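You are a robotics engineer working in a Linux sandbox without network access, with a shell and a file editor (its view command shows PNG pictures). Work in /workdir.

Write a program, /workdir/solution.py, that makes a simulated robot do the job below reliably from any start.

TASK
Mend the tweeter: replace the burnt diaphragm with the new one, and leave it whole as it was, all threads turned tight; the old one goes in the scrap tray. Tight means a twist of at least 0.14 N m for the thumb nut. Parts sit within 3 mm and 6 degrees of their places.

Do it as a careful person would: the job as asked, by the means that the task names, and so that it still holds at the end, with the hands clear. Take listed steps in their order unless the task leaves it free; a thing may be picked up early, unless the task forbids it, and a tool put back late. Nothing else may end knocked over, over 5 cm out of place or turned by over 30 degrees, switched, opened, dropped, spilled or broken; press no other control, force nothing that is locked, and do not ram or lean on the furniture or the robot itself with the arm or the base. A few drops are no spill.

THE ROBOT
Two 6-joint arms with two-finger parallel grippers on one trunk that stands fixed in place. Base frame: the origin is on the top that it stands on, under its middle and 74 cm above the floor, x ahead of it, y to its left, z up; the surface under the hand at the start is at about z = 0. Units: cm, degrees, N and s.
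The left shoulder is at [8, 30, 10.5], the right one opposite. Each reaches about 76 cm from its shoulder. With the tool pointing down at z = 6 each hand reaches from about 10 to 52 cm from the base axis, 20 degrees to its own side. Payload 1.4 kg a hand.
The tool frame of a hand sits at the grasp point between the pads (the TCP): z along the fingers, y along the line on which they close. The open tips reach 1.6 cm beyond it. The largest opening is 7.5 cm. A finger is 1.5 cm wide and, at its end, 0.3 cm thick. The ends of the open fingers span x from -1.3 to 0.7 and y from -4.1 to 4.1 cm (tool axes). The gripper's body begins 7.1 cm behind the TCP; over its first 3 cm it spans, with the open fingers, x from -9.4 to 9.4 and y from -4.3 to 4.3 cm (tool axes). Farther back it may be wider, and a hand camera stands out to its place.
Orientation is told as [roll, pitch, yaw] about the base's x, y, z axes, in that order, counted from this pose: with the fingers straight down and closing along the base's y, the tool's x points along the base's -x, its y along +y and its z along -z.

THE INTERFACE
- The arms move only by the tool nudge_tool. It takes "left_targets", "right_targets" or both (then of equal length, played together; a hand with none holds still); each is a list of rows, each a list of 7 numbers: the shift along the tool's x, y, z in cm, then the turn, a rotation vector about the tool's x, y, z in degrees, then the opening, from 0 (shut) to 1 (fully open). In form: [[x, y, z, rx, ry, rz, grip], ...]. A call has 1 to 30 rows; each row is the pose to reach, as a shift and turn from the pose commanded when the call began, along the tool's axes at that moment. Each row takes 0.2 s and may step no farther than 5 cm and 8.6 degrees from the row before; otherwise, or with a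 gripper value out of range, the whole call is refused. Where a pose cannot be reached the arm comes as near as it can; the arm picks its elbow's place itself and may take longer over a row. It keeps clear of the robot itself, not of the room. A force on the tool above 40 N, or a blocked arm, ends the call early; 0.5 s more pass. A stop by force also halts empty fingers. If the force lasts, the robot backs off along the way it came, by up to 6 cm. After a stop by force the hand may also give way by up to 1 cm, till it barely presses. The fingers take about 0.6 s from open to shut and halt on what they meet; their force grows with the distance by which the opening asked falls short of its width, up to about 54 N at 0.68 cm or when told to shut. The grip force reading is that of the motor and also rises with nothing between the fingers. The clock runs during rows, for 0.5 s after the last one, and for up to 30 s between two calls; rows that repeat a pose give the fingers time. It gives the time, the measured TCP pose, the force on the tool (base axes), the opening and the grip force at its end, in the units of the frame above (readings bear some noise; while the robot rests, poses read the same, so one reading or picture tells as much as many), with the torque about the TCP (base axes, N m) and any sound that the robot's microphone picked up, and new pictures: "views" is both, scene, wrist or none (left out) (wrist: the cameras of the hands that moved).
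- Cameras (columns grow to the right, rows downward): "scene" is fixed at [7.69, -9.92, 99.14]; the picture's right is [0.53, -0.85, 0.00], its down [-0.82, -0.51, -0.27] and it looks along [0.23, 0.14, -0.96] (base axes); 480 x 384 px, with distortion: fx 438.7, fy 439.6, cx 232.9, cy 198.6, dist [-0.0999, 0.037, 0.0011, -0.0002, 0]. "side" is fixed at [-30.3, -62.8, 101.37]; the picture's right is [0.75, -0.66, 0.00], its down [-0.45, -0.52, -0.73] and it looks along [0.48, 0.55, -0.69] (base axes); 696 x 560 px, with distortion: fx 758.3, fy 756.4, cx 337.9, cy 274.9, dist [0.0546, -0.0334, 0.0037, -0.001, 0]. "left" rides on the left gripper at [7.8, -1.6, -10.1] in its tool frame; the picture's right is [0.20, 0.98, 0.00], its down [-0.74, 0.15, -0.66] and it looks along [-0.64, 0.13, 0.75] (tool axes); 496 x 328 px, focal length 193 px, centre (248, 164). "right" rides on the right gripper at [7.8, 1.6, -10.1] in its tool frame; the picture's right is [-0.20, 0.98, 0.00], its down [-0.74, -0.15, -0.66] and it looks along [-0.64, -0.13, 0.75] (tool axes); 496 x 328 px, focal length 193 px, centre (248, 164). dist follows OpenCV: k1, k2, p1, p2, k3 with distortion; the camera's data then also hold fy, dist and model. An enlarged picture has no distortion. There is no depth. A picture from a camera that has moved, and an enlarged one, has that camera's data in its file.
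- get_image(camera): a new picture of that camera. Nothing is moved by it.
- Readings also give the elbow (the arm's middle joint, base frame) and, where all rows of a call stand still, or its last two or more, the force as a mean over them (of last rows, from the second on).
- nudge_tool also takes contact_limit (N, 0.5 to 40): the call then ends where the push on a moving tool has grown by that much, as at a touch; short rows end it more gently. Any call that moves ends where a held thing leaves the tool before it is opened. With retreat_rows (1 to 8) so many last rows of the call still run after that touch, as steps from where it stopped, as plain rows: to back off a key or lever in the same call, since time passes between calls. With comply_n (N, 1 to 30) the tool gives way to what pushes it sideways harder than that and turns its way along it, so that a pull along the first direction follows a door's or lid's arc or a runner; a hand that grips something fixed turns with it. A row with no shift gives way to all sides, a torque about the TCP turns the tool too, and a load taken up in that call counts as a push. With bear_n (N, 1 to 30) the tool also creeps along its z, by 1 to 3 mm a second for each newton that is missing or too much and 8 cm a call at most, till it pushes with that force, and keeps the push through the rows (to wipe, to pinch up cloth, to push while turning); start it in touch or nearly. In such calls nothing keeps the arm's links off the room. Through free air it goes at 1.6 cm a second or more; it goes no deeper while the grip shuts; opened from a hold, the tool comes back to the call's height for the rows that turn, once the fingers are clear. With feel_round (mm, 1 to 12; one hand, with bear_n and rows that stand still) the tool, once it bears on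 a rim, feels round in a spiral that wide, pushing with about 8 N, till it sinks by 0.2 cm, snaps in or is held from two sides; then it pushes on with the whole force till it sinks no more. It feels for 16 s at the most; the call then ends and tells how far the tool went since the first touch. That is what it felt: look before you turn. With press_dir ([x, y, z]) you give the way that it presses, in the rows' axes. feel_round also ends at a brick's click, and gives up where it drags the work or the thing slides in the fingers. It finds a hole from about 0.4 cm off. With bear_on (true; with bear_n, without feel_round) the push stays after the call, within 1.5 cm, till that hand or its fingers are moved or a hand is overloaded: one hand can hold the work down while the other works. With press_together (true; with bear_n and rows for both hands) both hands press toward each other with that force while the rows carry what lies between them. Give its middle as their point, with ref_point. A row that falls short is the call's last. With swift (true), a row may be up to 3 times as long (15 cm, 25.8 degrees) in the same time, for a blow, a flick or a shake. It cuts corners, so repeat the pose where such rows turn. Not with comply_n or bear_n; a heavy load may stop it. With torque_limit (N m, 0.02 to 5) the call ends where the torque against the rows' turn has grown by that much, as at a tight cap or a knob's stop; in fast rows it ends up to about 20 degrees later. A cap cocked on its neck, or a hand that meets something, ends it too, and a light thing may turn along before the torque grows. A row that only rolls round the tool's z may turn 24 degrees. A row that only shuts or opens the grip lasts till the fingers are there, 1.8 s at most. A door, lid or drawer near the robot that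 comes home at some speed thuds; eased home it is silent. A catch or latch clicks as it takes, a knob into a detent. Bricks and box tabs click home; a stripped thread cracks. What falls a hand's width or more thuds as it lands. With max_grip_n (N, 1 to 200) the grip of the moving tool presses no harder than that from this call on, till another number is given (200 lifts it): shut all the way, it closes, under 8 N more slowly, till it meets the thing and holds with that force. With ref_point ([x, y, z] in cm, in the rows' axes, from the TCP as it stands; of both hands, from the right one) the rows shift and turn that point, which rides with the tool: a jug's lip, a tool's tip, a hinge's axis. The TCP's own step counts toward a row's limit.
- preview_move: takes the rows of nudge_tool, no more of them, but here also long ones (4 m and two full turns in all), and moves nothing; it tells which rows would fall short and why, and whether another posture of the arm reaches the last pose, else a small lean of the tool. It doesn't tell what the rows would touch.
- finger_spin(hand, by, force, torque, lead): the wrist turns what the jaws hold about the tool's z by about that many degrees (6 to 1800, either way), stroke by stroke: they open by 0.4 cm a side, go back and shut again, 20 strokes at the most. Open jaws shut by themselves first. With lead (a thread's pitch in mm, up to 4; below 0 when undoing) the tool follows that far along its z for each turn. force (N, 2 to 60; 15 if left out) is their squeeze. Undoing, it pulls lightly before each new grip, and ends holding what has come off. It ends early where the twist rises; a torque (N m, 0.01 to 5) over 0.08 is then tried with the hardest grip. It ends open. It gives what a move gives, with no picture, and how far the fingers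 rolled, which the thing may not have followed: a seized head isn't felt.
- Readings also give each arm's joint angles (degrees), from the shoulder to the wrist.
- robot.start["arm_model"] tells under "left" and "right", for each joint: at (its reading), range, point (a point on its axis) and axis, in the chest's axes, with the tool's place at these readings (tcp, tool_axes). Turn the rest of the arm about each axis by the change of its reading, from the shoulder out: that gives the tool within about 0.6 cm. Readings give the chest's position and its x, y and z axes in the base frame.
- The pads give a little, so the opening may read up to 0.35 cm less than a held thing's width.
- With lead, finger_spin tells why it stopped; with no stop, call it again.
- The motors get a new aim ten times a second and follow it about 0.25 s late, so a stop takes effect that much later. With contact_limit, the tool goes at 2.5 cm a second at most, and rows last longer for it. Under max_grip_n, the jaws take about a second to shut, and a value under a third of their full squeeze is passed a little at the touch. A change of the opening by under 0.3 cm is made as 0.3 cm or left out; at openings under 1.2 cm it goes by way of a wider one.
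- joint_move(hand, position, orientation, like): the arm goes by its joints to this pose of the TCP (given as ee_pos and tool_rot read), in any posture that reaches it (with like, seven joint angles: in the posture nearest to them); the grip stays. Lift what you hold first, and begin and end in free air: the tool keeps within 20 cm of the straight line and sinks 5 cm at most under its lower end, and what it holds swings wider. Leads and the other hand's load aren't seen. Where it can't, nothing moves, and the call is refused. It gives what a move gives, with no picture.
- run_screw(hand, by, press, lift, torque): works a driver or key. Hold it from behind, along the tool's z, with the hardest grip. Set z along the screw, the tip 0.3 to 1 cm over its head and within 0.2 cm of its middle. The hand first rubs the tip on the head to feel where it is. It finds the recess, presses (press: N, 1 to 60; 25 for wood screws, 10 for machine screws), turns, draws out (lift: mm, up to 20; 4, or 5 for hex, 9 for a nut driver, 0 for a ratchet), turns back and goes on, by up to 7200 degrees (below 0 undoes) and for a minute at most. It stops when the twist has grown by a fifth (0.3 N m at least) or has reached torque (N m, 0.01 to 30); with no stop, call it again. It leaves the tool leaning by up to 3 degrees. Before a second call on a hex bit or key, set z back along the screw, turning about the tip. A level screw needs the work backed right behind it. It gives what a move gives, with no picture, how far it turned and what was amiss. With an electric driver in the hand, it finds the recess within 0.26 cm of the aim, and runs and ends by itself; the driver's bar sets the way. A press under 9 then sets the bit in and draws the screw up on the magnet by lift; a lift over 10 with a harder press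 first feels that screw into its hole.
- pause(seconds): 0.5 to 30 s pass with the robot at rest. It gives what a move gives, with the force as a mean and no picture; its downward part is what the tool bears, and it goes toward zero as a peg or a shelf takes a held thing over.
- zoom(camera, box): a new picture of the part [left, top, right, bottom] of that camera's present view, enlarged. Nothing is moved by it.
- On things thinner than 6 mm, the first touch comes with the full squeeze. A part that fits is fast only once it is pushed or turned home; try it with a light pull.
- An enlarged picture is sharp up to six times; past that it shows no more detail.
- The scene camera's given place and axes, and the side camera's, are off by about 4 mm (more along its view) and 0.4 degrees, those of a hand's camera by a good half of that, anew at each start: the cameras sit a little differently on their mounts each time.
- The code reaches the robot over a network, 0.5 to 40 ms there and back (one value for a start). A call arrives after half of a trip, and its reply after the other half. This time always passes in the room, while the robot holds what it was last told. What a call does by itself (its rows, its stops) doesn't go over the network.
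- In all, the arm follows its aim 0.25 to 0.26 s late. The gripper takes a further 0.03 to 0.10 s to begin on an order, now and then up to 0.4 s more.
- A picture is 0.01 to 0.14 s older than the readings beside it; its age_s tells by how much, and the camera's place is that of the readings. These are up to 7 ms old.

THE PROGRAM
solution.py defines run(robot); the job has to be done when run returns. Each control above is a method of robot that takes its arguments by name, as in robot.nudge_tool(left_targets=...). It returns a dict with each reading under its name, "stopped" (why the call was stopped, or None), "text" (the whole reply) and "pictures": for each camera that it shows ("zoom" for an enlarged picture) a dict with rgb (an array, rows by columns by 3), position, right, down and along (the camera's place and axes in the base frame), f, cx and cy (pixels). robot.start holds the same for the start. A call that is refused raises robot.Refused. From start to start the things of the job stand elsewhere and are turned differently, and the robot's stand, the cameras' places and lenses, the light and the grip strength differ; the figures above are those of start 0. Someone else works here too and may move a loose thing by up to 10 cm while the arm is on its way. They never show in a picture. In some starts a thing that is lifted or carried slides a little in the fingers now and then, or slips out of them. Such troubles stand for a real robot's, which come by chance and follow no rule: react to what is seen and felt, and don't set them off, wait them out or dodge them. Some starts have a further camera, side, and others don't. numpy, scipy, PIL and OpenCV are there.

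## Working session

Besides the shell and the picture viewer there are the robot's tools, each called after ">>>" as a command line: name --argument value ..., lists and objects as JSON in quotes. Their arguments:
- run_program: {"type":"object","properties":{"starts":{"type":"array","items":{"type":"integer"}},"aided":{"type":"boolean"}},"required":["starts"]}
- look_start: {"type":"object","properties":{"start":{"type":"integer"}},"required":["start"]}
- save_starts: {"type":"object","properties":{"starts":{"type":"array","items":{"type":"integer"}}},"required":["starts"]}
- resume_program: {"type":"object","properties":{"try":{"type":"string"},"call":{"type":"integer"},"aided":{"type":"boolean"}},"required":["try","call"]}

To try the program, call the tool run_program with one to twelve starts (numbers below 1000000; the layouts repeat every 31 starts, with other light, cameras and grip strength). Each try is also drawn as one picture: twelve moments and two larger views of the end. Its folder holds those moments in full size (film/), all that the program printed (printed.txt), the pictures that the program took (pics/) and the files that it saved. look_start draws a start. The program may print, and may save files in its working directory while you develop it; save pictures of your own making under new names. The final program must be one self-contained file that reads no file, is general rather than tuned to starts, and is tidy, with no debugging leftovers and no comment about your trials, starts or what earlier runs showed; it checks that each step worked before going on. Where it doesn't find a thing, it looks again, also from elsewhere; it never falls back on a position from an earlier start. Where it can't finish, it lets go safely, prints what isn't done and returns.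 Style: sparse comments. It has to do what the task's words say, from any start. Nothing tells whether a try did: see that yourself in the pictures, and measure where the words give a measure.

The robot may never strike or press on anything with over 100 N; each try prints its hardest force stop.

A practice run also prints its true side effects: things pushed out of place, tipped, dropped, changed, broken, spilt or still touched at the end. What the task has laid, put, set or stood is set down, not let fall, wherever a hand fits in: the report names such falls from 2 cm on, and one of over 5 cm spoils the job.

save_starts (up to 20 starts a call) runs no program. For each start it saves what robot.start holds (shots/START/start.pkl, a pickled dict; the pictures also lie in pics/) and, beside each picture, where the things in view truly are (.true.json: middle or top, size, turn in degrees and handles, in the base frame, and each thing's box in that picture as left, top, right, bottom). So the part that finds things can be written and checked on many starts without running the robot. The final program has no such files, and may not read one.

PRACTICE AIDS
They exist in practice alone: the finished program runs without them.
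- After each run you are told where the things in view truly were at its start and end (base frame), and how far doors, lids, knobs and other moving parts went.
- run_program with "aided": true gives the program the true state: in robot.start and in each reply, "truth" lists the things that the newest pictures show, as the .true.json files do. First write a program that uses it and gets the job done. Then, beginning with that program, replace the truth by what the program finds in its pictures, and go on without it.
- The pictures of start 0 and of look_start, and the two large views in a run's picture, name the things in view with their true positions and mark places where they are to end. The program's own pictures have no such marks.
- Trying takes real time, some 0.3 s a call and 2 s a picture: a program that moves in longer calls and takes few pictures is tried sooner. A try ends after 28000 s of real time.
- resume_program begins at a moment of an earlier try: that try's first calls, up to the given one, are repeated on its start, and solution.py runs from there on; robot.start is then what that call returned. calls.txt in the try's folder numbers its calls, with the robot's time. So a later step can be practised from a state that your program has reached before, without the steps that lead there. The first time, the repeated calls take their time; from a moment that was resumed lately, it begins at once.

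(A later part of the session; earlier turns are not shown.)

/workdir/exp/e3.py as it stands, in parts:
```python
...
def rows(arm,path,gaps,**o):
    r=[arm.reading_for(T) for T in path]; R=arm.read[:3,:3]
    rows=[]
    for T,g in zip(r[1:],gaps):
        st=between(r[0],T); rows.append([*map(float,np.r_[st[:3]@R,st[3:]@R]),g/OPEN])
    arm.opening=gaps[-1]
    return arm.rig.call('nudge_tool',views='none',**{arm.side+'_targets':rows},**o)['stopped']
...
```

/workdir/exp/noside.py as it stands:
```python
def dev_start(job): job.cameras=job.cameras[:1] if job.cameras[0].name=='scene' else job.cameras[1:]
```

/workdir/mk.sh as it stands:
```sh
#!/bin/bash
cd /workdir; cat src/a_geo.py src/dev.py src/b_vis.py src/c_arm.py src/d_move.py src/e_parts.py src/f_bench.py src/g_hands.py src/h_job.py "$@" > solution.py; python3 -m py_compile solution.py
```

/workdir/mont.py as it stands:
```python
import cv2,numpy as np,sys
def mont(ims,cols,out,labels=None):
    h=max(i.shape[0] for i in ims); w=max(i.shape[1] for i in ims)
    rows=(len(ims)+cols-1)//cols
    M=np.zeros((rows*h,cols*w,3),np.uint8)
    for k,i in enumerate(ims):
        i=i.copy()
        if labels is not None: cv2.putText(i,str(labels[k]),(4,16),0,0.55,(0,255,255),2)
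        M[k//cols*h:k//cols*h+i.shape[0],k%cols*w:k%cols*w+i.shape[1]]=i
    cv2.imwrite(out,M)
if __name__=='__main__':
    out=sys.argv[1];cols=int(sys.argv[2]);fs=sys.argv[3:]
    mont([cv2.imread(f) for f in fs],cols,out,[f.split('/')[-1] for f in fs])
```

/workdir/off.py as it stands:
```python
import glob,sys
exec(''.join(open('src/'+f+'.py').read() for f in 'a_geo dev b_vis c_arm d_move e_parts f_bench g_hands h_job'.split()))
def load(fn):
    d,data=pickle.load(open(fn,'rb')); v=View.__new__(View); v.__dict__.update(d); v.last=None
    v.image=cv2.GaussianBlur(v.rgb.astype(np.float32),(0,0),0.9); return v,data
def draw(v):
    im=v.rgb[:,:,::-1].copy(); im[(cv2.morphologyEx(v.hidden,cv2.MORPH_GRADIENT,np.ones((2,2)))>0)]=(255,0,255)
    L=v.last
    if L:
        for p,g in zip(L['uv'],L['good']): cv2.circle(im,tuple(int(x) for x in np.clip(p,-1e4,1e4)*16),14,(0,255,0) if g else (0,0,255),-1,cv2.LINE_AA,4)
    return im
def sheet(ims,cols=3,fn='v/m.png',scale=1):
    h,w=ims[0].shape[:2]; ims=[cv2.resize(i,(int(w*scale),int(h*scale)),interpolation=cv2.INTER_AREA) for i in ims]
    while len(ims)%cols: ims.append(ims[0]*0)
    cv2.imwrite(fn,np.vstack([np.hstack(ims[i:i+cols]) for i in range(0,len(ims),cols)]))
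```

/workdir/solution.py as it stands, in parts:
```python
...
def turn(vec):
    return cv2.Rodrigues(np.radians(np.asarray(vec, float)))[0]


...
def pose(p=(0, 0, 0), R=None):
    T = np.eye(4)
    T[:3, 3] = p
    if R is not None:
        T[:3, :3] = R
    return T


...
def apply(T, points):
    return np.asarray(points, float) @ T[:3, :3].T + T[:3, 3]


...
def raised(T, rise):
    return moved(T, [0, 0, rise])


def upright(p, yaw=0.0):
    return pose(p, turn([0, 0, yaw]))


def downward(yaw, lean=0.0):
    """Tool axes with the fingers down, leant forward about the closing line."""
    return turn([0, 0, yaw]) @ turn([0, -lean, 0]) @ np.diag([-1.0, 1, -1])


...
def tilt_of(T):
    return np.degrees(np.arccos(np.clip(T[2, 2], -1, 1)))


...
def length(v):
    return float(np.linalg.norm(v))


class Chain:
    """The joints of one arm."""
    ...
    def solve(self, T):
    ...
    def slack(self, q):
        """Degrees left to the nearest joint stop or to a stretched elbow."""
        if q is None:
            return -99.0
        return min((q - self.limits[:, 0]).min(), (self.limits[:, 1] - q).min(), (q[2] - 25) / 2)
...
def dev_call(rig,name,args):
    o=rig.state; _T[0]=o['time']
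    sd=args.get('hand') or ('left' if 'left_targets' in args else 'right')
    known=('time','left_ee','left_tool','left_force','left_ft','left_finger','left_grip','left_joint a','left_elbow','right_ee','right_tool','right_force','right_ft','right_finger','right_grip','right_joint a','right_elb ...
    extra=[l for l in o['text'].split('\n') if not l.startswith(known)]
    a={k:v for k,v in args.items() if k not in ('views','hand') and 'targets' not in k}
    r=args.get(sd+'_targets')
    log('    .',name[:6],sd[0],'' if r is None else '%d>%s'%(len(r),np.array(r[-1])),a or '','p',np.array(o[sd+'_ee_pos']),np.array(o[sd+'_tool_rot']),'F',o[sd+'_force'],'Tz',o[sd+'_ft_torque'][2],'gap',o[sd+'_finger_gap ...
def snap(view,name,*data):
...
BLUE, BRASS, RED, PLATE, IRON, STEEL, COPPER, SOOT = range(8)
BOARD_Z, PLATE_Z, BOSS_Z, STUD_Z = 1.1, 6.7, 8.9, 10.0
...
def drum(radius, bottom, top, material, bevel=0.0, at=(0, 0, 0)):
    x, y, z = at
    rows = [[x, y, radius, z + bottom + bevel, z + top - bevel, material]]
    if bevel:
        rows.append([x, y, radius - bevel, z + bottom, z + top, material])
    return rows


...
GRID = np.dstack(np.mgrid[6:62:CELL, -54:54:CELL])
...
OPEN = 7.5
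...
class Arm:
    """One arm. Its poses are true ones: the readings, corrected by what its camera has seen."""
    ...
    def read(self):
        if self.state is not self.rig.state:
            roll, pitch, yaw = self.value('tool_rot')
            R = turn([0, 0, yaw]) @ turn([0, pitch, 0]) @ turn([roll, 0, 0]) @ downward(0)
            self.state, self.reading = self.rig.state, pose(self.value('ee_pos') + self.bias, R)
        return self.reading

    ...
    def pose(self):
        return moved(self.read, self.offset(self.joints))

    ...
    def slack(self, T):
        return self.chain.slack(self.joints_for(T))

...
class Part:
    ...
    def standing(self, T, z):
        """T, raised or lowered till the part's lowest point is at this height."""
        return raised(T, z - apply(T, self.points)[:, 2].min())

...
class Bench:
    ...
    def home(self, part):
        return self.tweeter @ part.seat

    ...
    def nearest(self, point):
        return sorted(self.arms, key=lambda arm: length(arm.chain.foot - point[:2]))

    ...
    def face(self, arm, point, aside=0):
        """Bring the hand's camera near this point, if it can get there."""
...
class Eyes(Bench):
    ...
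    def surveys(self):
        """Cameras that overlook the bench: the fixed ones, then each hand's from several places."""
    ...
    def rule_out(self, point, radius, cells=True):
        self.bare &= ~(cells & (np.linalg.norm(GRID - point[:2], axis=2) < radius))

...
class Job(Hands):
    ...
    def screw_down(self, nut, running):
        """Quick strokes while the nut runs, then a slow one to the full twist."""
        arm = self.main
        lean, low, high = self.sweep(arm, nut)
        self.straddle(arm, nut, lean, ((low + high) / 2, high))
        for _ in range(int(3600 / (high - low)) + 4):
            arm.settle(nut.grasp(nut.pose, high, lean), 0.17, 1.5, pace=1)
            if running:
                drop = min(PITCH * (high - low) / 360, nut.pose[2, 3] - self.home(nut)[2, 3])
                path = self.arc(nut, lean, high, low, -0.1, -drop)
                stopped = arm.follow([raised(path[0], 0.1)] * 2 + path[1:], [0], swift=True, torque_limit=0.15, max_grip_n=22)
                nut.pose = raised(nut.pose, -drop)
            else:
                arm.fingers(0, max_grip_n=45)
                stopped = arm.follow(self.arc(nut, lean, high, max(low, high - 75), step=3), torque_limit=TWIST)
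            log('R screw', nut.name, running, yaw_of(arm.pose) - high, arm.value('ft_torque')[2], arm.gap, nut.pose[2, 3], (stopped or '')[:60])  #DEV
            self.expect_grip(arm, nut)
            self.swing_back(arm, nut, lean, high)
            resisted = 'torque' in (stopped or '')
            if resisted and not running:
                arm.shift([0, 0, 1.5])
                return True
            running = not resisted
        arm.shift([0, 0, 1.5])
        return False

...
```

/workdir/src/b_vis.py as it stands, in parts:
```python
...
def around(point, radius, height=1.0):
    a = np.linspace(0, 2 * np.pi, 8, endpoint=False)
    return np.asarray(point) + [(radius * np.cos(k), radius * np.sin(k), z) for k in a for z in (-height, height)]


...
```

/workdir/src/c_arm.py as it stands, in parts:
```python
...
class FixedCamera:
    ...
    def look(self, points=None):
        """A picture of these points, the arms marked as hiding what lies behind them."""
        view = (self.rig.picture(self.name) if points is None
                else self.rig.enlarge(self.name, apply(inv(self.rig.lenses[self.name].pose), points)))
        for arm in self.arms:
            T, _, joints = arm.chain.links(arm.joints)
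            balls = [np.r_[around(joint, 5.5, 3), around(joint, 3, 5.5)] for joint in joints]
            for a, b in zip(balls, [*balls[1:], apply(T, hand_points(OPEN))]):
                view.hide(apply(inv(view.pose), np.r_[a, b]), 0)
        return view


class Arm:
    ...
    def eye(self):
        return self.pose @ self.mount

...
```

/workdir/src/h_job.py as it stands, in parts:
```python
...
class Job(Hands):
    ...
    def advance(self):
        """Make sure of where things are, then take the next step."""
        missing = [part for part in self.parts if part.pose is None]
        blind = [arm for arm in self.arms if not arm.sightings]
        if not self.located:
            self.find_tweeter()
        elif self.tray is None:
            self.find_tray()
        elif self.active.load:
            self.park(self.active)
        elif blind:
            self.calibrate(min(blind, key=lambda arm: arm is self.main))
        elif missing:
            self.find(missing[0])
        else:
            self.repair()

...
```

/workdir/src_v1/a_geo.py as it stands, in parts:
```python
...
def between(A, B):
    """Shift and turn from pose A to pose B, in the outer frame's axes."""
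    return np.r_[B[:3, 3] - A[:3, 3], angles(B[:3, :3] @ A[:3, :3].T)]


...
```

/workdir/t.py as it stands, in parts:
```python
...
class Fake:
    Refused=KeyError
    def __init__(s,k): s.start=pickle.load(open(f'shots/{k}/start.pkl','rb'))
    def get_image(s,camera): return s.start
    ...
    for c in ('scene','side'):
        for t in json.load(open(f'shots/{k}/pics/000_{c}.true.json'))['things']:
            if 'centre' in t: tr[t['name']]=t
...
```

>>> run_program --starts '[0,3,10,13,21,9,19,26]'

```text
start 0: the program crashed; ended at 125 s after 68 calls; force stops 0; side effects: horn nut2 is still touched; picture: runs/019_start0/film.png
truly, at the start (base frame, cm): new diaphragm middle [25.0, 18.8, 2.1], turned -33.0 degrees; back cover middle [32.0, 2.5, 8.5], turned -90.0 degrees; thumb nut middle [28.9, -1.5, 9.6], turned -90.0 degrees; thumb nut middle [35.8, 2.5, 9.6], turned -90.0 degrees; thumb nut middle [28.9, 6.5, 9.6], turned -90.0 degrees; scrap tray top [35.2, -19.0, 1.5], turned -93.0 degrees; scrap tray middle [35.2, -19.0, 2.4], turned -93.0 degrees; tweeter magnet middle [31.2, 2.5, 5.6], turned -90.0 degrees; tweeter leaflet middle [57.8, 5.0, 13.3], turned -90.0 degrees; brown job board middle [30.7, 2.5, 1.0], turned -90.0 degrees
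truly, at the end (base frame, cm): new diaphragm middle [25.0, 18.8, 2.1], turned -33.0 degrees; back cover middle [32.0, 2.5, 8.5], turned -90.0 degrees; thumb nut middle [28.9, -1.5, 9.6], turned -90.0 degrees; thumb nut middle [35.8, 2.5, 9.6], turned -90.0 degrees; thumb nut middle [29.0, 6.5, 11.6], turned -24.0 degrees; scrap tray top [35.2, -19.0, 1.5], turned -93.0 degrees; tweeter magnet middle [31.2, 2.5, 5.6], turned -90.0 degrees; brown job board middle [30.7, 2.5, 1.0], turned -90.0 degrees; scrap tray middle [35.2, -19.0, 2.4], turned -93.0 degrees; tweeter leaflet middle [57.8, 5.0, 13.3], turned -90.0 degrees; valve carton middle [16.2, -90.8, 1.2], turned -10.0 degrees
Traceback (most recent call last):
  File "solution.py", line 1688, in run
    if not attempt(job.advance):
           ~~~~~~~^^^^^^^^^^^^^
  File "solution.py", line 1671, in attempt
    step(*args)
    ~~~~^^^^^^^
  File "solution.py", line 1621, in advance
    self.repair()
    ~~~~~~~~~~~^^
  File "solution.py", line 1633, in repair
    self.put_aside(outermost)
    ~~~~~~~~~~~~~~^^^^^^^^^^^
  File "solution.py", line 1556, in put_aside
    self.park(self.active)
    ~~~~~~~~~^^^^^^^^^^^^^
  File "solution.py", line 1389, in park
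    T = self.spot(arm)
  File "solution.py", line 1374, in spot
    drums = drums if kept is None else np.r_[drums, drum(6, 0, 4, BLUE, 0, kept)]
                                       ~~~~~^^^^^^^^^^^^^^^^^^^^^^^^^^^^^^^^^^^^^
ValueError: all the input array dimensions except for the concatenation axis must match exactly, but along dimension 1, the array at index 0 has size 5 and the array at index 1 has size 6

start 3: the program crashed; ended at 124 s after 69 calls; force stops 0; side effects: horn nut2 is still touched; picture: runs/019_start3/film.png
truly, at the start (base frame, cm): new diaphragm middle [26.1, 14.7, 2.1], turned -71.0 degrees; back cover middle [32.0, 2.5, 8.5], turned -90.0 degrees; thumb nut middle [28.9, -1.5, 9.6], turned -90.0 degrees; thumb nut middle [35.8, 2.5, 9.6], turned -90.0 degrees; thumb nut middle [28.9, 6.5, 9.6], turned -90.0 degrees; scrap tray top [35.2, -19.0, 1.5], turned -93.0 degrees; scrap tray middle [35.2, -19.0, 2.4], turned -93.0 degrees; tweeter magnet middle [31.2, 2.5, 5.6], turned -90.0 degrees; brown job board middle [30.7, 2.5, 1.0], turned -90.0 degrees; tweeter leaflet middle [57.0, 1.0, 13.3], turned -91.0 degrees
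truly, at the end (base frame, cm): new diaphragm middle [26.1, 14.7, 2.1], turned -71.0 degrees; back cover middle [32.0, 2.5, 8.5], turned -90.0 degrees; thumb nut middle [28.9, -1.5, 9.6], turned -90.0 degrees; thumb nut middle [35.8, 2.5, 9.6], turned -90.0 degrees; thumb nut middle [28.9, 6.4, 11.5], turned -26.0 degrees; scrap tray top [35.2, -19.0, 1.5], turned -93.0 degrees; tweeter magnet middle [31.2, 2.5, 5.6], turned -90.0 degrees; brown job board middle [30.7, 2.5, 1.0], turned -90.0 degrees; tweeter leaflet middle [57.0, 1.0, 13.3], turned -91.0 degrees; scrap tray middle [35.2, -19.0, 2.4], turned -93.0 degrees; valve carton middle [16.2, -90.8, 1.2], turned -10.0 degrees
Traceback (most recent call last):
  File "solution.py", line 1688, in run
    if not attempt(job.advance):
           ~~~~~~~^^^^^^^^^^^^^
  File "solution.py", line 1671, in attempt
    step(*args)
    ~~~~^^^^^^^
  File "solution.py", line 1621, in advance
    self.repair()
    ~~~~~~~~~~~^^
  File "solution.py", line 1633, in repair
    self.put_aside(outermost)
    ~~~~~~~~~~~~~~^^^^^^^^^^^
  File "solution.py", line 1556, in put_aside
    self.park(self.active)
    ~~~~~~~~~^^^^^^^^^^^^^
  File "solution.py", line 1389, in park
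    T = self.spot(arm)
  File "solution.py", line 1374, in spot
    drums = drums if kept is None else np.r_[drums, drum(6, 0, 4, BLUE, 0, kept)]
                                       ~~~~~^^^^^^^^^^^^^^^^^^^^^^^^^^^^^^^^^^^^^
ValueError: all the input array dimensions except for the concatenation axis must match exactly, but along dimension 1, the array at index 0 has size 5 and the array at index 1 has size 6

start 10: the program crashed; ended at 138 s after 71 calls; force stops 0; side effects: horn nut0 is still touched; picture: runs/019_start10/film.png
truly, at the start (base frame, cm): new diaphragm middle [33.4, 5.6, 2.1], turned -32.0 degrees; back cover middle [37.0, -7.5, 8.5], turned -90.0 degrees; thumb nut middle [33.9, -11.5, 9.6], turned -90.0 degrees; thumb nut middle [40.8, -7.5, 9.6], turned -90.0 degrees; thumb nut middle [33.9, -3.5, 9.6], turned -90.0 degrees; scrap tray top [37.1, -20.9, 1.5], turned 4.0 degrees; scrap tray middle [37.1, -20.9, 2.4], turned 4.0 degrees; tweeter magnet middle [36.2, -7.5, 5.6], turned -90.0 degrees; brown job board middle [35.7, -7.5, 1.0], turned -90.0 degrees; tweeter leaflet middle [61.4, -6.8, 13.3], turned -90.0 degrees
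truly, at the end (base frame, cm): new diaphragm middle [33.4, 5.6, 2.1], turned -32.0 degrees; back cover middle [37.0, -7.5, 8.5], turned -90.0 degrees; thumb nut middle [34.0, -11.5, 11.5], turned 7.0 degrees; thumb nut middle [40.8, -7.5, 9.6], turned -90.0 degrees; thumb nut middle [33.9, -3.5, 9.6], turned -90.0 degrees; scrap tray top [37.1, -20.9, 1.5], turned 4.0 degrees; tweeter magnet middle [36.2, -7.5, 5.6], turned -90.0 degrees; brown job board middle [35.7, -7.5, 1.0], turned -90.0 degrees; scrap tray middle [37.1, -20.9, 2.4], turned 4.0 degrees; tweeter leaflet middle [61.4, -6.8, 13.3], turned -90.0 degrees
Traceback (most recent call last):
  File "solution.py", line 1688, in run
    if not attempt(job.advance):
           ~~~~~~~^^^^^^^^^^^^^
  File "solution.py", line 1671, in attempt
    step(*args)
    ~~~~^^^^^^^
  File "solution.py", line 1621, in advance
    self.repair()
    ~~~~~~~~~~~^^
  File "solution.py", line 1633, in repair
    self.put_aside(outermost)
    ~~~~~~~~~~~~~~^^^^^^^^^^^
  File "solution.py", line 1556, in put_aside
    self.park(self.active)
    ~~~~~~~~~^^^^^^^^^^^^^
  File "solution.py", line 1389, in park
    T = self.spot(arm)
  File "solution.py", line 1374, in spot
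    drums = drums if kept is None else np.r_[drums, drum(6, 0, 4, BLUE, 0, kept)]
                                       ~~~~~^^^^^^^^^^^^^^^^^^^^^^^^^^^^^^^^^^^^^
ValueError: all the input array dimensions except for the concatenation axis must match exactly, but along dimension 1, the array at index 0 has size 5 and the array at index 1 has size 6

start 13: the program crashed; ended at 128 s after 71 calls; force stops 0; side effects: horn nut2 is still touched; picture: runs/019_start13/film.png
truly, at the start (base frame, cm): new diaphragm middle [40.1, 39.7, 2.1], turned 12.0 degrees; back cover middle [32.0, 12.5, 8.5], turned -90.0 degrees; thumb nut middle [28.9, 8.5, 9.6], turned -90.0 degrees; thumb nut middle [35.8, 12.5, 9.6], turned -90.0 degrees; thumb nut middle [28.9, 16.5, 9.6], turned -90.0 degrees; scrap tray top [35.2, -9.0, 1.5], turned -93.0 degrees; tweeter magnet middle [31.2, 12.5, 5.6], turned -90.0 degrees; brown job board middle [30.7, 12.5, 1.0], turned -90.0 degrees; tweeter leaflet middle [57.9, 13.1, 13.3], turned -90.0 degrees; scrap tray middle [35.2, -9.0, 2.4], turned -93.0 degrees
truly, at the end (base frame, cm): new diaphragm middle [40.1, 39.7, 2.1], turned 12.0 degrees; back cover middle [32.1, 12.5, 8.5], turned -91.0 degrees; thumb nut middle [28.9, 8.6, 9.6], turned -90.0 degrees; thumb nut middle [35.8, 12.5, 9.6], turned -90.0 degrees; thumb nut middle [29.1, 16.5, 11.5], turned -12.0 degrees; scrap tray top [35.2, -9.0, 1.5], turned -93.0 degrees; tweeter magnet middle [31.2, 12.5, 5.6], turned -90.0 degrees; brown job board middle [30.7, 12.5, 1.0], turned -90.0 degrees; valve carton middle [16.2, -80.8, 1.2], turned -10.0 degrees; scrap tray middle [35.2, -9.0, 2.4], turned -93.0 degrees; tweeter leaflet middle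 [57.9, 13.1, 13.3], turned -90.0 degrees; brown mailer left inner wall middle [4.7, -90.7, 0.2], turned to -0.0 degrees (shut 90.0, open 0.0); brown mailer left wall top middle [4.7, -93.8, 0.2], turned to -0.0 degrees (shut 90.0, open 0.0); brown mailer left lid wing middle [20.7, -99.0, 0.2], turned to 0.0 degrees (shut 90.0, open 0.0); brown mailer left back ear middle [12.6, -98.1, 0.2], turned to 0.0 degrees (shut 90.0, open 0.0)
truly, parts that move: brown mailer left lid wing turns from 90 (shut) to 0 (open) degrees: 0 at the start, 0 to 0 on the way, 0 at the end; brown mailer left back ear turns from 90 (shut) to 0 (open) degrees: 0 at the start, 0 to 0 on the way, 0 at the end; brown mailer left inner wall turns from 90 (shut) to 0 (open) degrees: -0 at the start, -0 to -0 on the way, -0 at the end; brown mailer left wall top turns from 90 (shut) to 0 (open) degrees: -0 at the start, -0 to -0 on the way, -0 at the end
Traceback (most recent call last):
  File "solution.py", line 1688, in run
    if not attempt(job.advance):
           ~~~~~~~^^^^^^^^^^^^^
  File "solution.py", line 1671, in attempt
    step(*args)
    ~~~~^^^^^^^
  File "solution.py", line 1621, in advance
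    self.repair()
    ~~~~~~~~~~~^^
  File "solution.py", line 1633, in repair
    self.put_aside(outermost)
    ~~~~~~~~~~~~~~^^^^^^^^^^^
  File "solution.py", line 1556, in put_aside
    self.park(self.active)
    ~~~~~~~~~^^^^^^^^^^^^^
  File "solution.py", line 1389, in park
    T = self.spot(arm)
  File "solution.py", line 1374, in spot
    drums = drums if kept is None else np.r_[drums, drum(6, 0, 4, BLUE, 0, kept)]
                                       ~~~~~^^^^^^^^^^^^^^^^^^^^^^^^^^^^^^^^^^^^^
ValueError: all the input array dimensions except for the concatenation axis must match exactly, but along dimension 1, the array at index 0 has size 5 and the array at index 1 has size 6

start 21: the program crashed; ended at 124 s after 66 calls; force stops 0; side effects: horn nut2 is still touched; picture: runs/019_start21/film.png
truly, at the start (base frame, cm): new diaphragm middle [33.7, 14.3, 2.1], turned 143.0 degrees; back cover middle [32.0, 2.5, 8.5], turned -90.0 degrees; thumb nut middle [28.9, -1.5, 9.6], turned -90.0 degrees; thumb nut middle [35.8, 2.5, 9.6], turned -90.0 degrees; thumb nut middle [28.9, 6.5, 9.6], turned -90.0 degrees; scrap tray top [35.2, -19.0, 1.5], turned -93.0 degrees; scrap tray middle [35.2, -19.0, 2.4], turned -93.0 degrees; tweeter magnet middle [31.2, 2.5, 5.6], turned -90.0 degrees; brown job board middle [30.7, 2.5, 1.0], turned -90.0 degrees; tweeter leaflet middle [56.5, 3.0, 13.3], turned -91.0 degrees
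truly, at the end (base frame, cm): new diaphragm middle [33.7, 14.3, 2.1], turned 143.0 degrees; back cover middle [32.0, 2.5, 8.5], turned -90.0 degrees; thumb nut middle [28.9, -1.5, 9.6], turned -90.0 degrees; thumb nut middle [35.8, 2.5, 9.6], turned -90.0 degrees; thumb nut middle [29.0, 6.5, 11.5], turned -26.0 degrees; scrap tray top [35.2, -19.0, 1.5], turned -93.0 degrees; tweeter magnet middle [31.2, 2.5, 5.6], turned -90.0 degrees; brown job board middle [30.7, 2.5, 1.0], turned -90.0 degrees; tweeter leaflet middle [56.5, 3.0, 13.3], turned -91.0 degrees; scrap tray middle [35.2, -19.0, 2.4], turned -93.0 degrees; valve carton middle [16.2, -90.8, 1.2], turned -10.0 degrees
Traceback (most recent call last):
  File "solution.py", line 1688, in run
    if not attempt(job.advance):
           ~~~~~~~^^^^^^^^^^^^^
  File "solution.py", line 1671, in attempt
    step(*args)
    ~~~~^^^^^^^
  File "solution.py", line 1621, in advance
    self.repair()
    ~~~~~~~~~~~^^
  File "solution.py", line 1633, in repair
    self.put_aside(outermost)
    ~~~~~~~~~~~~~~^^^^^^^^^^^
  File "solution.py", line 1556, in put_aside
    self.park(self.active)
    ~~~~~~~~~^^^^^^^^^^^^^
  File "solution.py", line 1389, in park
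    T = self.spot(arm)
  File "solution.py", line 1374, in spot
    drums = drums if kept is None else np.r_[drums, drum(6, 0, 4, BLUE, 0, kept)]
                                       ~~~~~^^^^^^^^^^^^^^^^^^^^^^^^^^^^^^^^^^^^^
ValueError: all the input array dimensions except for the concatenation axis must match exactly, but along dimension 1, the array at index 0 has size 5 and the array at index 1 has size 6

start 9: the program crashed; ended at 124 s after 71 calls; force stops 0; side effects: horn nut2 is still touched; picture: runs/019_start9/film.png
truly, at the start (base frame, cm): new diaphragm middle [25.1, 17.0, 2.1], turned -34.0 degrees; back cover middle [32.0, 2.5, 8.5], turned -90.0 degrees; thumb nut middle [28.9, -1.5, 9.6], turned -90.0 degrees; thumb nut middle [35.8, 2.5, 9.6], turned -90.0 degrees; thumb nut middle [28.9, 6.5, 9.6], turned -90.0 degrees; scrap tray top [35.2, -19.0, 1.5], turned -93.0 degrees; scrap tray middle [35.2, -19.0, 2.4], turned -93.0 degrees; tweeter magnet middle [31.2, 2.5, 5.6], turned -90.0 degrees; brown job board middle [30.7, 2.5, 1.0], turned -90.0 degrees; tweeter leaflet middle [57.0, -0.3, 13.3], turned -88.0 degrees
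truly, at the end (base frame, cm): new diaphragm middle [25.1, 17.0, 2.1], turned -34.0 degrees; back cover middle [32.0, 2.5, 8.5], turned -90.0 degrees; thumb nut middle [28.9, -1.5, 9.6], turned -90.0 degrees; thumb nut middle [35.8, 2.5, 9.6], turned -90.0 degrees; thumb nut middle [29.0, 6.3, 11.6], turned -21.0 degrees; scrap tray top [35.2, -19.0, 1.5], turned -93.0 degrees; tweeter magnet middle [31.2, 2.5, 5.6], turned -90.0 degrees; brown job board middle [30.7, 2.5, 1.0], turned -90.0 degrees; scrap tray middle [35.2, -19.0, 2.4], turned -93.0 degrees; tweeter leaflet middle [57.0, -0.3, 13.3], turned -88.0 degrees; valve carton middle [16.2, -90.8, 1.2], turned -10.0 degrees
Traceback (most recent call last):
  File "solution.py", line 1688, in run
    if not attempt(job.advance):
           ~~~~~~~^^^^^^^^^^^^^
  File "solution.py", line 1671, in attempt
    step(*args)
    ~~~~^^^^^^^
  File "solution.py", line 1621, in advance
    self.repair()
    ~~~~~~~~~~~^^
  File "solution.py", line 1633, in repair
    self.put_aside(outermost)
    ~~~~~~~~~~~~~~^^^^^^^^^^^
  File "solution.py", line 1556, in put_aside
    self.park(self.active)
    ~~~~~~~~~^^^^^^^^^^^^^
  File "solution.py", line 1389, in park
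    T = self.spot(arm)
  File "solution.py", line 1374, in spot
    drums = drums if kept is None else np.r_[drums, drum(6, 0, 4, BLUE, 0, kept)]
                                       ~~~~~^^^^^^^^^^^^^^^^^^^^^^^^^^^^^^^^^^^^^
ValueError: all the input array dimensions except for the concatenation axis must match exactly, but along dimension 1, the array at index 0 has size 5 and the array at index 1 has size 6

start 19: the program crashed; ended at 137 s after 71 calls; force stops 0; side effects: horn nut2 is still touched; picture: runs/019_start19/film.png
truly, at the start (base frame, cm): new diaphragm middle [43.0, 38.2, 2.1], turned 134.0 degrees; back cover middle [37.0, 12.5, 8.5], turned -90.0 degrees; thumb nut middle [33.9, 8.5, 9.6], turned -90.0 degrees; thumb nut middle [40.8, 12.5, 9.6], turned -90.0 degrees; thumb nut middle [33.9, 16.5, 9.6], turned -90.0 degrees; scrap tray top [40.2, -9.0, 1.5], turned -93.0 degrees; tweeter magnet middle [36.2, 12.5, 5.6], turned -90.0 degrees; brown job board middle [35.7, 12.5, 1.0], turned -90.0 degrees; scrap tray middle [40.2, -9.0, 2.4], turned -93.0 degrees; tweeter leaflet middle [61.4, 13.0, 13.3], turned -89.0 degrees
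truly, at the end (base frame, cm): new diaphragm middle [43.0, 38.2, 2.1], turned 134.0 degrees; back cover middle [37.0, 12.5, 8.5], turned -90.0 degrees; thumb nut middle [33.9, 8.5, 9.6], turned -90.0 degrees; thumb nut middle [40.8, 12.5, 9.6], turned -90.0 degrees; thumb nut middle [34.1, 16.4, 11.6], turned -4.0 degrees; scrap tray top [40.2, -9.0, 1.5], turned -93.0 degrees; tweeter magnet middle [36.2, 12.5, 5.6], turned -90.0 degrees; brown job board middle [35.7, 12.5, 1.0], turned -90.0 degrees; tweeter leaflet middle [61.4, 13.0, 13.3], turned -89.0 degrees; valve carton middle [21.2, -80.8, 1.2], turned -10.0 degrees; scrap tray middle [40.2, -9.0, 2.4], turned -93.0 degrees; brown mailer left inner wall middle [9.7, -90.7, 0.2], turned to -0.0 degrees (shut 90.0, open 0.0); brown mailer left wall top middle [9.7, -93.8, 0.2], turned to -0.0 degrees (shut 90.0, open 0.0); brown mailer left lid wing middle [25.7, -99.0, 0.2], turned to 0.0 degrees (shut 90.0, open 0.0); brown mailer left outer wall middle [9.7, -97.0, 0.2], turned to -0.0 degrees (shut 90.0, open 0.0)
truly, parts that move: brown mailer left inner wall turns from 90 (shut) to 0 (open) degrees: -0 at the start, -0 to -0 on the way, -0 at the end; brown mailer left back ear turns from 90 (shut) to 0 (open) degrees: 0 at the start, 0 to 0 on the way, 0 at the end; brown mailer left lid wing turns from 90 (shut) to 0 (open) degrees: 0 at the start, 0 to 0 on the way, 0 at the end; brown mailer left outer wall turns from 90 (shut) to 0 (open) degrees: -0 at the start, -0 to -0 on the way, -0 at the end; brown mailer left wall top turns from 90 (shut) to 0 (open) degrees: -0 at the start, -0 to -0 on the way, -0 at the end
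Traceback (most recent call last):
  File "solution.py", line 1688, in run
    if not attempt(job.advance):
           ~~~~~~~^^^^^^^^^^^^^
  File "solution.py", line 1671, in attempt
    step(*args)
    ~~~~^^^^^^^
  File "solution.py", line 1621, in advance
    self.repair()
    ~~~~~~~~~~~^^
  File "solution.py", line 1633, in repair
    self.put_aside(outermost)
    ~~~~~~~~~~~~~~^^^^^^^^^^^
  File "solution.py", line 1556, in put_aside
    self.park(self.active)
    ~~~~~~~~~^^^^^^^^^^^^^
  File "solution.py", line 1389, in park
    T = self.spot(arm)
  File "solution.py", line 1374, in spot
    drums = drums if kept is None else np.r_[drums, drum(6, 0, 4, BLUE, 0, kept)]
                                       ~~~~~^^^^^^^^^^^^^^^^^^^^^^^^^^^^^^^^^^^^^
ValueError: all the input array dimensions except for the concatenation axis must match exactly, but along dimension 1, the array at index 0 has size 5 and the array at index 1 has size 6

start 26: the program crashed; ended at 124 s after 67 calls; force stops 0; side effects: horn nut2 is still touched; picture: runs/019_start26/film.png
truly, at the start (base frame, cm): new diaphragm middle [32.1, 26.2, 2.2], turned 167.0 degrees; back cover middle [32.0, 2.5, 8.5], turned -90.0 degrees; thumb nut middle [28.9, -1.5, 9.6], turned -90.0 degrees; thumb nut middle [35.8, 2.5, 9.6], turned -90.0 degrees; thumb nut middle [28.9, 6.5, 9.6], turned -90.0 degrees; scrap tray top [35.2, -19.0, 1.5], turned -93.0 degrees; scrap tray middle [35.2, -19.0, 2.4], turned -93.0 degrees; tweeter magnet middle [31.2, 2.5, 5.6], turned -90.0 degrees; brown job board middle [30.7, 2.5, 1.0], turned -90.0 degrees; tweeter leaflet middle [57.2, 1.6, 13.3], turned -92.0 degrees
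truly, at the end (base frame, cm): new diaphragm middle [32.1, 26.2, 2.2], turned 167.0 degrees; back cover middle [32.0, 2.5, 8.5], turned -90.0 degrees; thumb nut middle [28.9, -1.5, 9.6], turned -90.0 degrees; thumb nut middle [35.8, 2.5, 9.6], turned -90.0 degrees; thumb nut middle [29.0, 6.4, 11.6], turned -26.0 degrees; scrap tray top [35.2, -19.0, 1.5], turned -93.0 degrees; tweeter magnet middle [31.2, 2.5, 5.6], turned -90.0 degrees; brown job board middle [30.7, 2.5, 1.0], turned -90.0 degrees; tweeter leaflet middle [57.2, 1.6, 13.3], turned -92.0 degrees; scrap tray middle [35.2, -19.0, 2.4], turned -93.0 degrees; valve carton middle [16.2, -90.8, 1.2], turned -10.0 degrees
Traceback (most recent call last):
  File "solution.py", line 1688, in run
    if not attempt(job.advance):
           ~~~~~~~^^^^^^^^^^^^^
  File "solution.py", line 1671, in attempt
    step(*args)
    ~~~~^^^^^^^
  File "solution.py", line 1621, in advance
    self.repair()
    ~~~~~~~~~~~^^
  File "solution.py", line 1633, in repair
    self.put_aside(outermost)
    ~~~~~~~~~~~~~~^^^^^^^^^^^
  File "solution.py", line 1556, in put_aside
    self.park(self.active)
    ~~~~~~~~~^^^^^^^^^^^^^
  File "solution.py", line 1389, in park
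    T = self.spot(arm)
  File "solution.py", line 1374, in spot
    drums = drums if kept is None else np.r_[drums, drum(6, 0, 4, BLUE, 0, kept)]
                                       ~~~~~^^^^^^^^^^^^^^^^^^^^^^^^^^^^^^^^^^^^^
ValueError: all the input array dimensions except for the concatenation axis must match exactly, but along dimension 1, the array at index 0 has size 5 and the array at index 1 has size 6
```

```bash
cd /workdir && python3 - <<'E'
def sub(fn, a, b, n=1):
    s=open(fn).read(); assert s.count(a)>=1, (fn,a[:60]); assert n==0 or s.count(a)==n,(fn,a[:60],s.count(a)); open(fn,'w').write(s.replace(a,b))
sub('src/g_hands.py',"np.r_[drums, drum(6, 0, 4, BLUE, 0, kept)]","np.r_[drums, [[*kept[:2], 6, 0, 4]]]")
E
cat > exp/guard.py <<'E'
_run=run
def run(robot):
    try: _run(robot)
    except Exception as e:
        import traceback; log('R CRASH',traceback.format_exc()); print('CRASH',repr(e)[:80])
E
sed -i 's#"$@" > solution.py#exp/guard.py "$@" > solution.py#' mk.sh
cat > mock.py <<'E'
"""ideal-kinematics smoke test of the job logic: python3 mock.py starts..."""
from off import *
import json
LOG=[]
def log(*a): LOG.append(' '.join('%.2f'%x if isinstance(x,(float,np.floating)) else str(x) for x in a))
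snap=lambda *a:''; dev_call=lambda *a:None; dev_step=lambda j:None; Counted=lambda r:r
def truths(k):
    tr={}
    for c in ('scene','side','left','right'):
        for t in json.load(open(f'shots/{k}/pics/000_{c}.true.json'))['things']:
            if 'centre' in t: tr[t['name']]=t
    return tr
class Mock:
    Refused=KeyError
    def __init__(s,k):
        s.start=pickle.load(open(f'shots/{k}/start.pkl','rb')); s.st=dict(s.start); s.tr=truths(k); s.worst=9; s.short=0; s.t=0
    def pause(s,**k): return dict(s.st,stopped=None)
    def nudge_tool(s,views,**k):
        sd='left' if 'left_targets' in k else 'right'; rows=np.array(k[sd+'_targets']); job=s.job; arm=job.arms[sd=='right']
        d=np.diff(np.r_[np.zeros((1,7)),rows],axis=0); m=3 if k.get('swift') else 1; s.t+=.5+.2*len(rows)
        assert len(rows)<=30 and np.linalg.norm(d[:,:3],axis=1).max()<=5*m and np.linalg.norm(d[:,3:6],axis=1).max()<=8.7*m,d
        T=arm.read@pose(rows[-1,:3],turn(rows[-1,3:6]))
        if 'bear_n' in k:
            P=T@arm.load.held; up=P[2,3]>6
            goal=job.home(arm.load)[2,3]+.5*(arm.load in job.nuts) if up else arm.load.standing(P,BOARD_Z)[2,3]
            T=raised(T,goal-P[2,3])
        q=arm.chain.solve(T)
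        if q is None or arm.chain.slack(q)<-.5: s.short+=1; log('SHORT',T[:3,3],q); q=arm.joints if q is None else q
        R=T[:3,:3]@downward(0).T
        s.st[sd+'_tool_rot']=np.degrees([np.arctan2(R[2,1],R[2,2]),-np.arcsin(R[2,0]),np.arctan2(R[1,0],R[0,0])])
        s.st[sd+'_ee_pos']=T[:3,3]-arm.bias; j=np.zeros(7); j[Chain.USED]=q; s.st[sd+'_joint angles']=j
        g=rows[-1,6]*OPEN
        if g==0: g=arm.load.width if arm.load else min((p for p in job.parts if p.pose is not None),key=lambda p:length(apply(p.pose,[0,0,p.grip])-T[:3,3])).width
        s.st[sd+'_finger_gap']=g
        return dict(s.st,stopped='torque' if 'torque_limit' in k else None)
Arm.find_fingertips=lambda s:True
class MJob(Job):
    def __init__(s,r): Job0.__init__(s,r); r.job=s; s.r=r; s.hook=getattr(r,'hook',None)
    def find_tweeter(s):
        next(s.surveys()); t=s.r.tr['tweeter magnet']; s.tweeter=upright([*t['centre'][:2],0]); s.located=True; s.main=s.nearest(s.tweeter[:3,3])[0]
        for p in s.parts:
            if p.mounted: p.pose=s.home(p)
        c=s.tweeter[:2,3]; s.bare=(np.abs(GRID[...,0]-c[0]+.5)<13.7)&(np.abs(GRID[...,1]-c[1])<31.7); s.far_edge=c[0]+13.2
        s.rule_out(np.r_[c+[1,22.5]],3.5); s.rule_out(np.r_[c+[-12.5,0]],2.5)
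    def map_board(s,e): pass
    def find_tray(s): next(s.surveys()); t=s.r.tr['scrap tray']; s.tray=upright([*t['centre'][:2],BOARD_Z],t['yaw'])
    def see_tray(s,*a): return True
    def is_bare(s,*a): return True
    def in_hand(s,a): pass
    def examine(s,arm,part,T,reach=1): return T
    def sight(s,arm,wide=False): arm.sightings=[(arm.joints,np.zeros(6))]; return True
    def find(s,part):
        if part.last is None: part.pose=upright([*s.r.tr['new diaphragm']['centre'][:2],1.7])
        else:
            t=tilt_of(part.last); ax=np.cross([0,0,1],part.last[:3,2]); t=0 if t<35 else 58 if t<70 else 90 if t<135 else 180
            part.pose=part.standing(pose(part.last[:3,3],turn(ax/(length(ax)+1e-9)*t)),BOARD_Z)
        p=apply(part.pose,part.pivot)
        assert any(s.face(arm,p,a) for arm in s.nearest(p) for a in (0,55,-55))
    def repair(s):
        if s.hook: s.hook(s)
        Job0.repair(s)
Job0=Job; Job=MJob
if __name__=='__main__':
    for k in map(int,sys.argv[1:]):
        LOG.clear(); r=Mock(k); t0=time.time(); print(k,end=' '); run(r)
        print('   short',r.short,'t %.0f cpu %.0f'%(r.t,time.time()-t0),[' '.join(l.split()[-3:]) for l in LOG if l.startswith('R plan')])
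E
./mk.sh exp/noside.py; time python3 mock.py 0 3 10 13 2>&1 | tail -20
```

```text
  File "/workdir/mock.py", line 65, in <module>
    LOG.clear(); r=Mock(k); t0=time.time(); print(k,end=' '); run(r)
                                                              ~~~^^^
  File "<string>", line 1688, in run
  File "<string>", line 1671, in attempt
  File "<string>", line 1611, in advance
  File "<string>", line 1065, in find_tweeter
  File "<string>", line 1045, in candidates
  File "<string>", line 1031, in surveys
  File "<string>", line 1005, in retire
  File "<string>", line 1002, in aloft
  File "<string>", line 993, in travel
  File "<string>", line 663, in follow
  File "<string>", line 651, in play
  File "<string>", line 522, in call
  File "<string>", line 162, in g
  File "/workdir/mock.py", line 19, in nudge_tool
    sd='left' if 'left_targets' in k else 'right'; rows=np.array(k[sd+'_targets']); job=s.job; arm=job.arms[sd=='right']
                                                                                        ^^^^^
AttributeError: 'Mock' object has no attribute 'job'
real	0m0.286s
user	0m0.324s
sys	0m0.040s
```

```bash
cd /workdir && python3 mont.py v/m.png 3 runs/019_start{10,13,19}/s001_survey.jpg $(ls runs/019_start10/*board.jpg | tail -1) $(ls runs/019_start13/*_find.jpg|tail -1) $(ls runs/019_start19/*_find.jpg|tail -1); grep -h '\] R ' runs/019_start19/log.txt | cut -c1-150 | head -24
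```

```text
[7 6s] R patches 0 [(0.34, array([37.25, 13.75,  9.  ])), (0.18, array([54.25, -2.  ,  9.  ])), (0.14, array([56.5 , 13.25,  9.  ]))] s001_survey
[8 6s] R tweeter 0.71 [37.07 13.36  0.21] -0.13 s002_tweeter
[9 6s] R board 13.43 948.56 s003_board
[10 6s] R patches 1 [(0.26, array([42.5 , -4.75,  2.8 ]))] s004_survey
[11 6s] R tray 0.53 [38.5  -7.75  1.1 ] 41.00 s005_tray
[13 12s] R patches 1 [(0.2, array([ 45.25, -16.75,   2.8 ])), (0.11, array([43.25, -7.75,  2.8 ]))] s006_survey
[14 12s] R tray 0.95 [ 44.25 -12.75   1.1 ] 87.00 s007_tray
[15 13s] R checkpoint s 15
[19 26s] R sight right 0.93 [ 1.28 -0.68 -1.69 -6.81  0.25  0.33] s008_tw
[20 26s] R sight right 0.94 [ 0.06  0.07 -0.02 -0.05  0.16  0.06] s009_tw
[21 26s] R board 13.43 963.75 s010_board
[22 28s] R checkpoint s 22
[26 39s] R sight left 0.91 [ 1.03  1.29 -0.17  1.25  2.59 -0.86] s011_tw
[27 39s] R sight left 0.92 [-0.05 -0.04 -0.02  0.02  0.13 -0.33] s012_tw
[28 39s] R board 13.43 1331.56 s013_board
[29 41s] R checkpoint s 29
[31 45s] R patches 2 [(0.19, array([44.  , 39.5 ,  2.48]))] s014_survey
[33 48s] R find new diaphragm 1.00 [43.16 39.68  2.42] 0.67 s015_find
[34 48s] R exam new diaphragm 1.00 [-0.03  0.01  0.03 -0.09  0.43  0.  ] s016_ex
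[35 49s] R checkpoint s 35
[35 49s] R sweep thumb nut 2 10 -112.00 112.00
[38 54s] R sight left 0.95 [ 0.36 -0.04  0.01 -0.1  -0.    0.1 ] s017_tw
[41 57s] R sight left 0.96 [-0.01  0.19 -0.09 -0.03 -0.28  0.39] s018_tw
[43 58s] R sight left 0.91 [ 0.08  0.2  -0.06 -0.09  0.26  0.72] s019_tw
```

View /workdir/v/m.png

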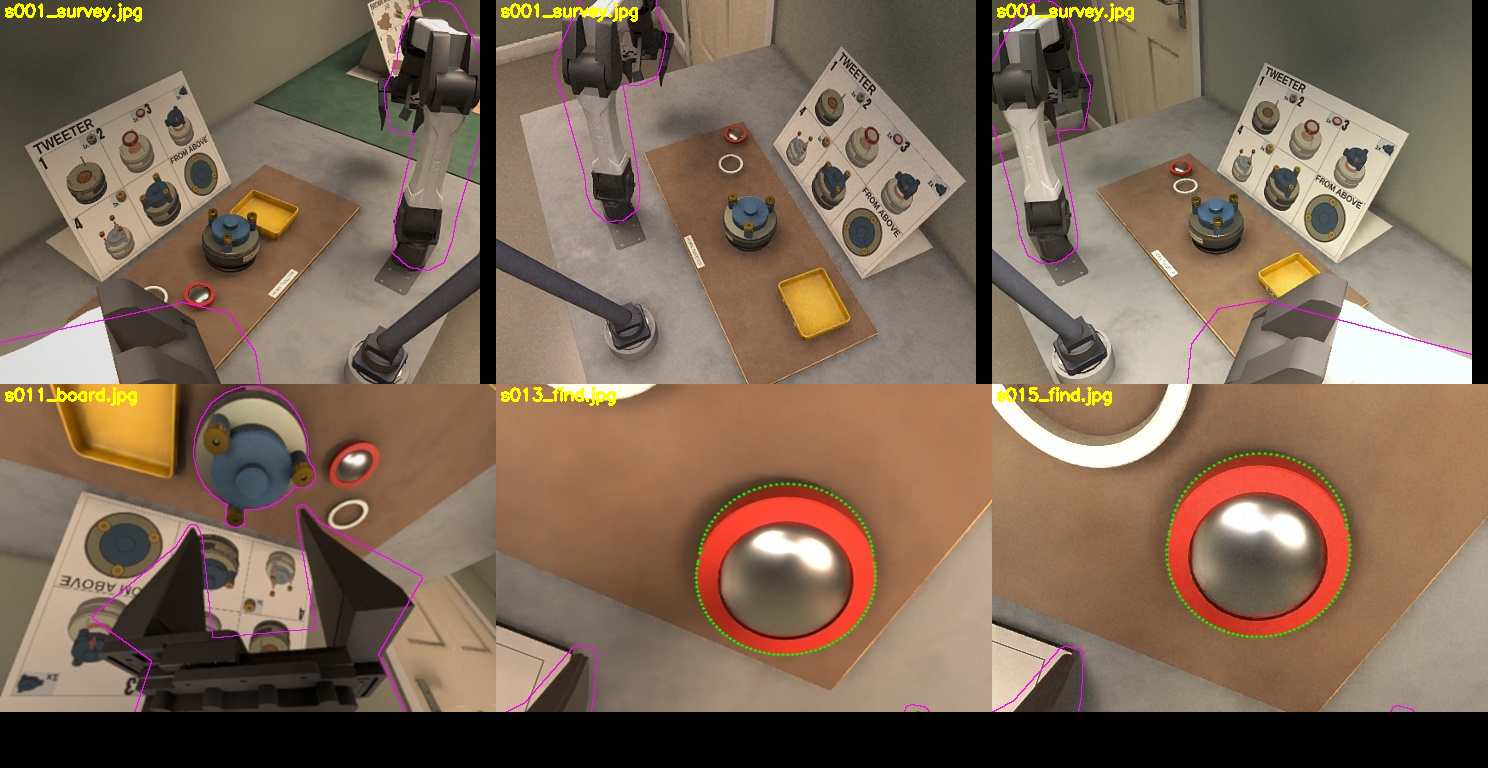

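```bash
cd /workdir && cat > ed.py <<'E'
def sub(fn, a, b, n=1):
    fn='/workdir/src/'+fn+'.py'
    s=open(fn).read(); assert s.count(a)>=1, (fn,a[:60]); assert n==0 or s.count(a)==n,(fn,a[:60],s.count(a)); open(fn,'w').write(s.replace(a,b))
def cut(fn, a, b, new):
    fn='/workdir/src/'+fn+'.py'
    s=open(fn).read(); i=s.index(a); j=s.index(b,i) if b else len(s); open(fn,'w').write(s[:i]+new+s[j:])
E
python3 - <<'E'
from ed import *
sub('h_job',"        elif self.tray is None:\n","        elif self.tray is None and not blind:\n")
sub('c_arm',"np.r_[around(joint, 5.5, 3), around(joint, 3, 5.5)]","np.r_[around(joint, 6.5, 3.5), around(joint, 3.5, 6.5)]")
E
sed -i "s/^from off import \*/exec(open('off.py').read())/" mock.py; time python3 mock.py 0 3 10 13 2>&1 | tail -12
```

```text
 [ -0.04  -0.07   0.    -3.24  -0.   -18.38   0.  ]
 [ -0.06  -0.05   0.01  -3.24   0.   -18.38   0.  ]
 [ -0.07  -0.03   0.01  -3.24  -0.   -18.38   0.  ]
 [ -0.08  -0.01   0.01  -3.24   0.   -18.38   0.  ]
 [ -0.08   0.02   0.01  -3.24  -0.   -18.38   0.  ]
 [ -0.07   0.04   0.01  -3.24  -0.   -18.38   0.  ]
 [ -0.05   0.06   0.    -3.24   0.   -18.38   0.  ]
 [ -0.03   0.07   0.    -3.24   0.   -18.38   0.  ]
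 [ -0.     0.08  -0.    59.27  -0.   336.15   0.  ]
 [  0.02   0.08  -0.01  -3.24   0.   -18.38   0.  ]
 [  0.04   0.06  -0.01  -3.24  -0.   -18.38   0.  ]
 [ -0.09   0.    -0.49   0.     0.     0.     0.  ]]
real	0m0.654s
user	0m0.717s
sys	0m0.037s
```

```bash
cd /workdir && python3 - <<'E'
s=open('mock.py').read()
s=s.replace("d=np.diff(np.r_[np.zeros((1,7)),rows],axis=0);","P=[np.eye(4)]+[pose(r[:3],turn(r[3:6])) for r in rows]; d=np.array([between(a,b) for a,b in zip(P,P[1:])]);").replace("<=8.7*m,d","<=8.6*m,np.abs(d).max(0)")
open('mock.py','w').write(s)
E
time python3 mock.py 0 3 10 13 2>&1 | tail -12
```

```text
0 The tweeter is mended.
   short 0 t 363 cpu 22 ['left 10 7.50', 'right 10 -52.50', 'left 10 0.00', 'left 10 0.00', 'left 15 -37.50', 'left 10 -60.00', 'left 10 7.50']
3 The tweeter is mended.
   short 0 t 366 cpu 24 ['left 10 7.50', 'right 10 -52.50', 'left 10 45.00', 'left 10 0.00', 'left 10 75.00', 'left 10 -45.00', 'left 10 7.50']
10 The tweeter is mended.
   short 0 t 358 cpu 23 ['right 10 0.00', 'right 10 -37.50', 'right 10 0.00', 'right 10 0.00', 'right 15 45.00', 'right 10 7.50', 'right 10 52.50']
13 The tweeter is mended.
   short 0 t 360 cpu 20 ['left 10 0.00', 'left 10 37.50', 'left 10 -15.00', 'left 10 -37.50', 'left 15 -37.50', 'left 10 0.00', 'left 10 0.00']
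real	1m28.484s
user	1m28.509s
sys	0m0.056s
```

```bash
cd /workdir && ./mk.sh exp/noside.py
```

```text
(no output)
```

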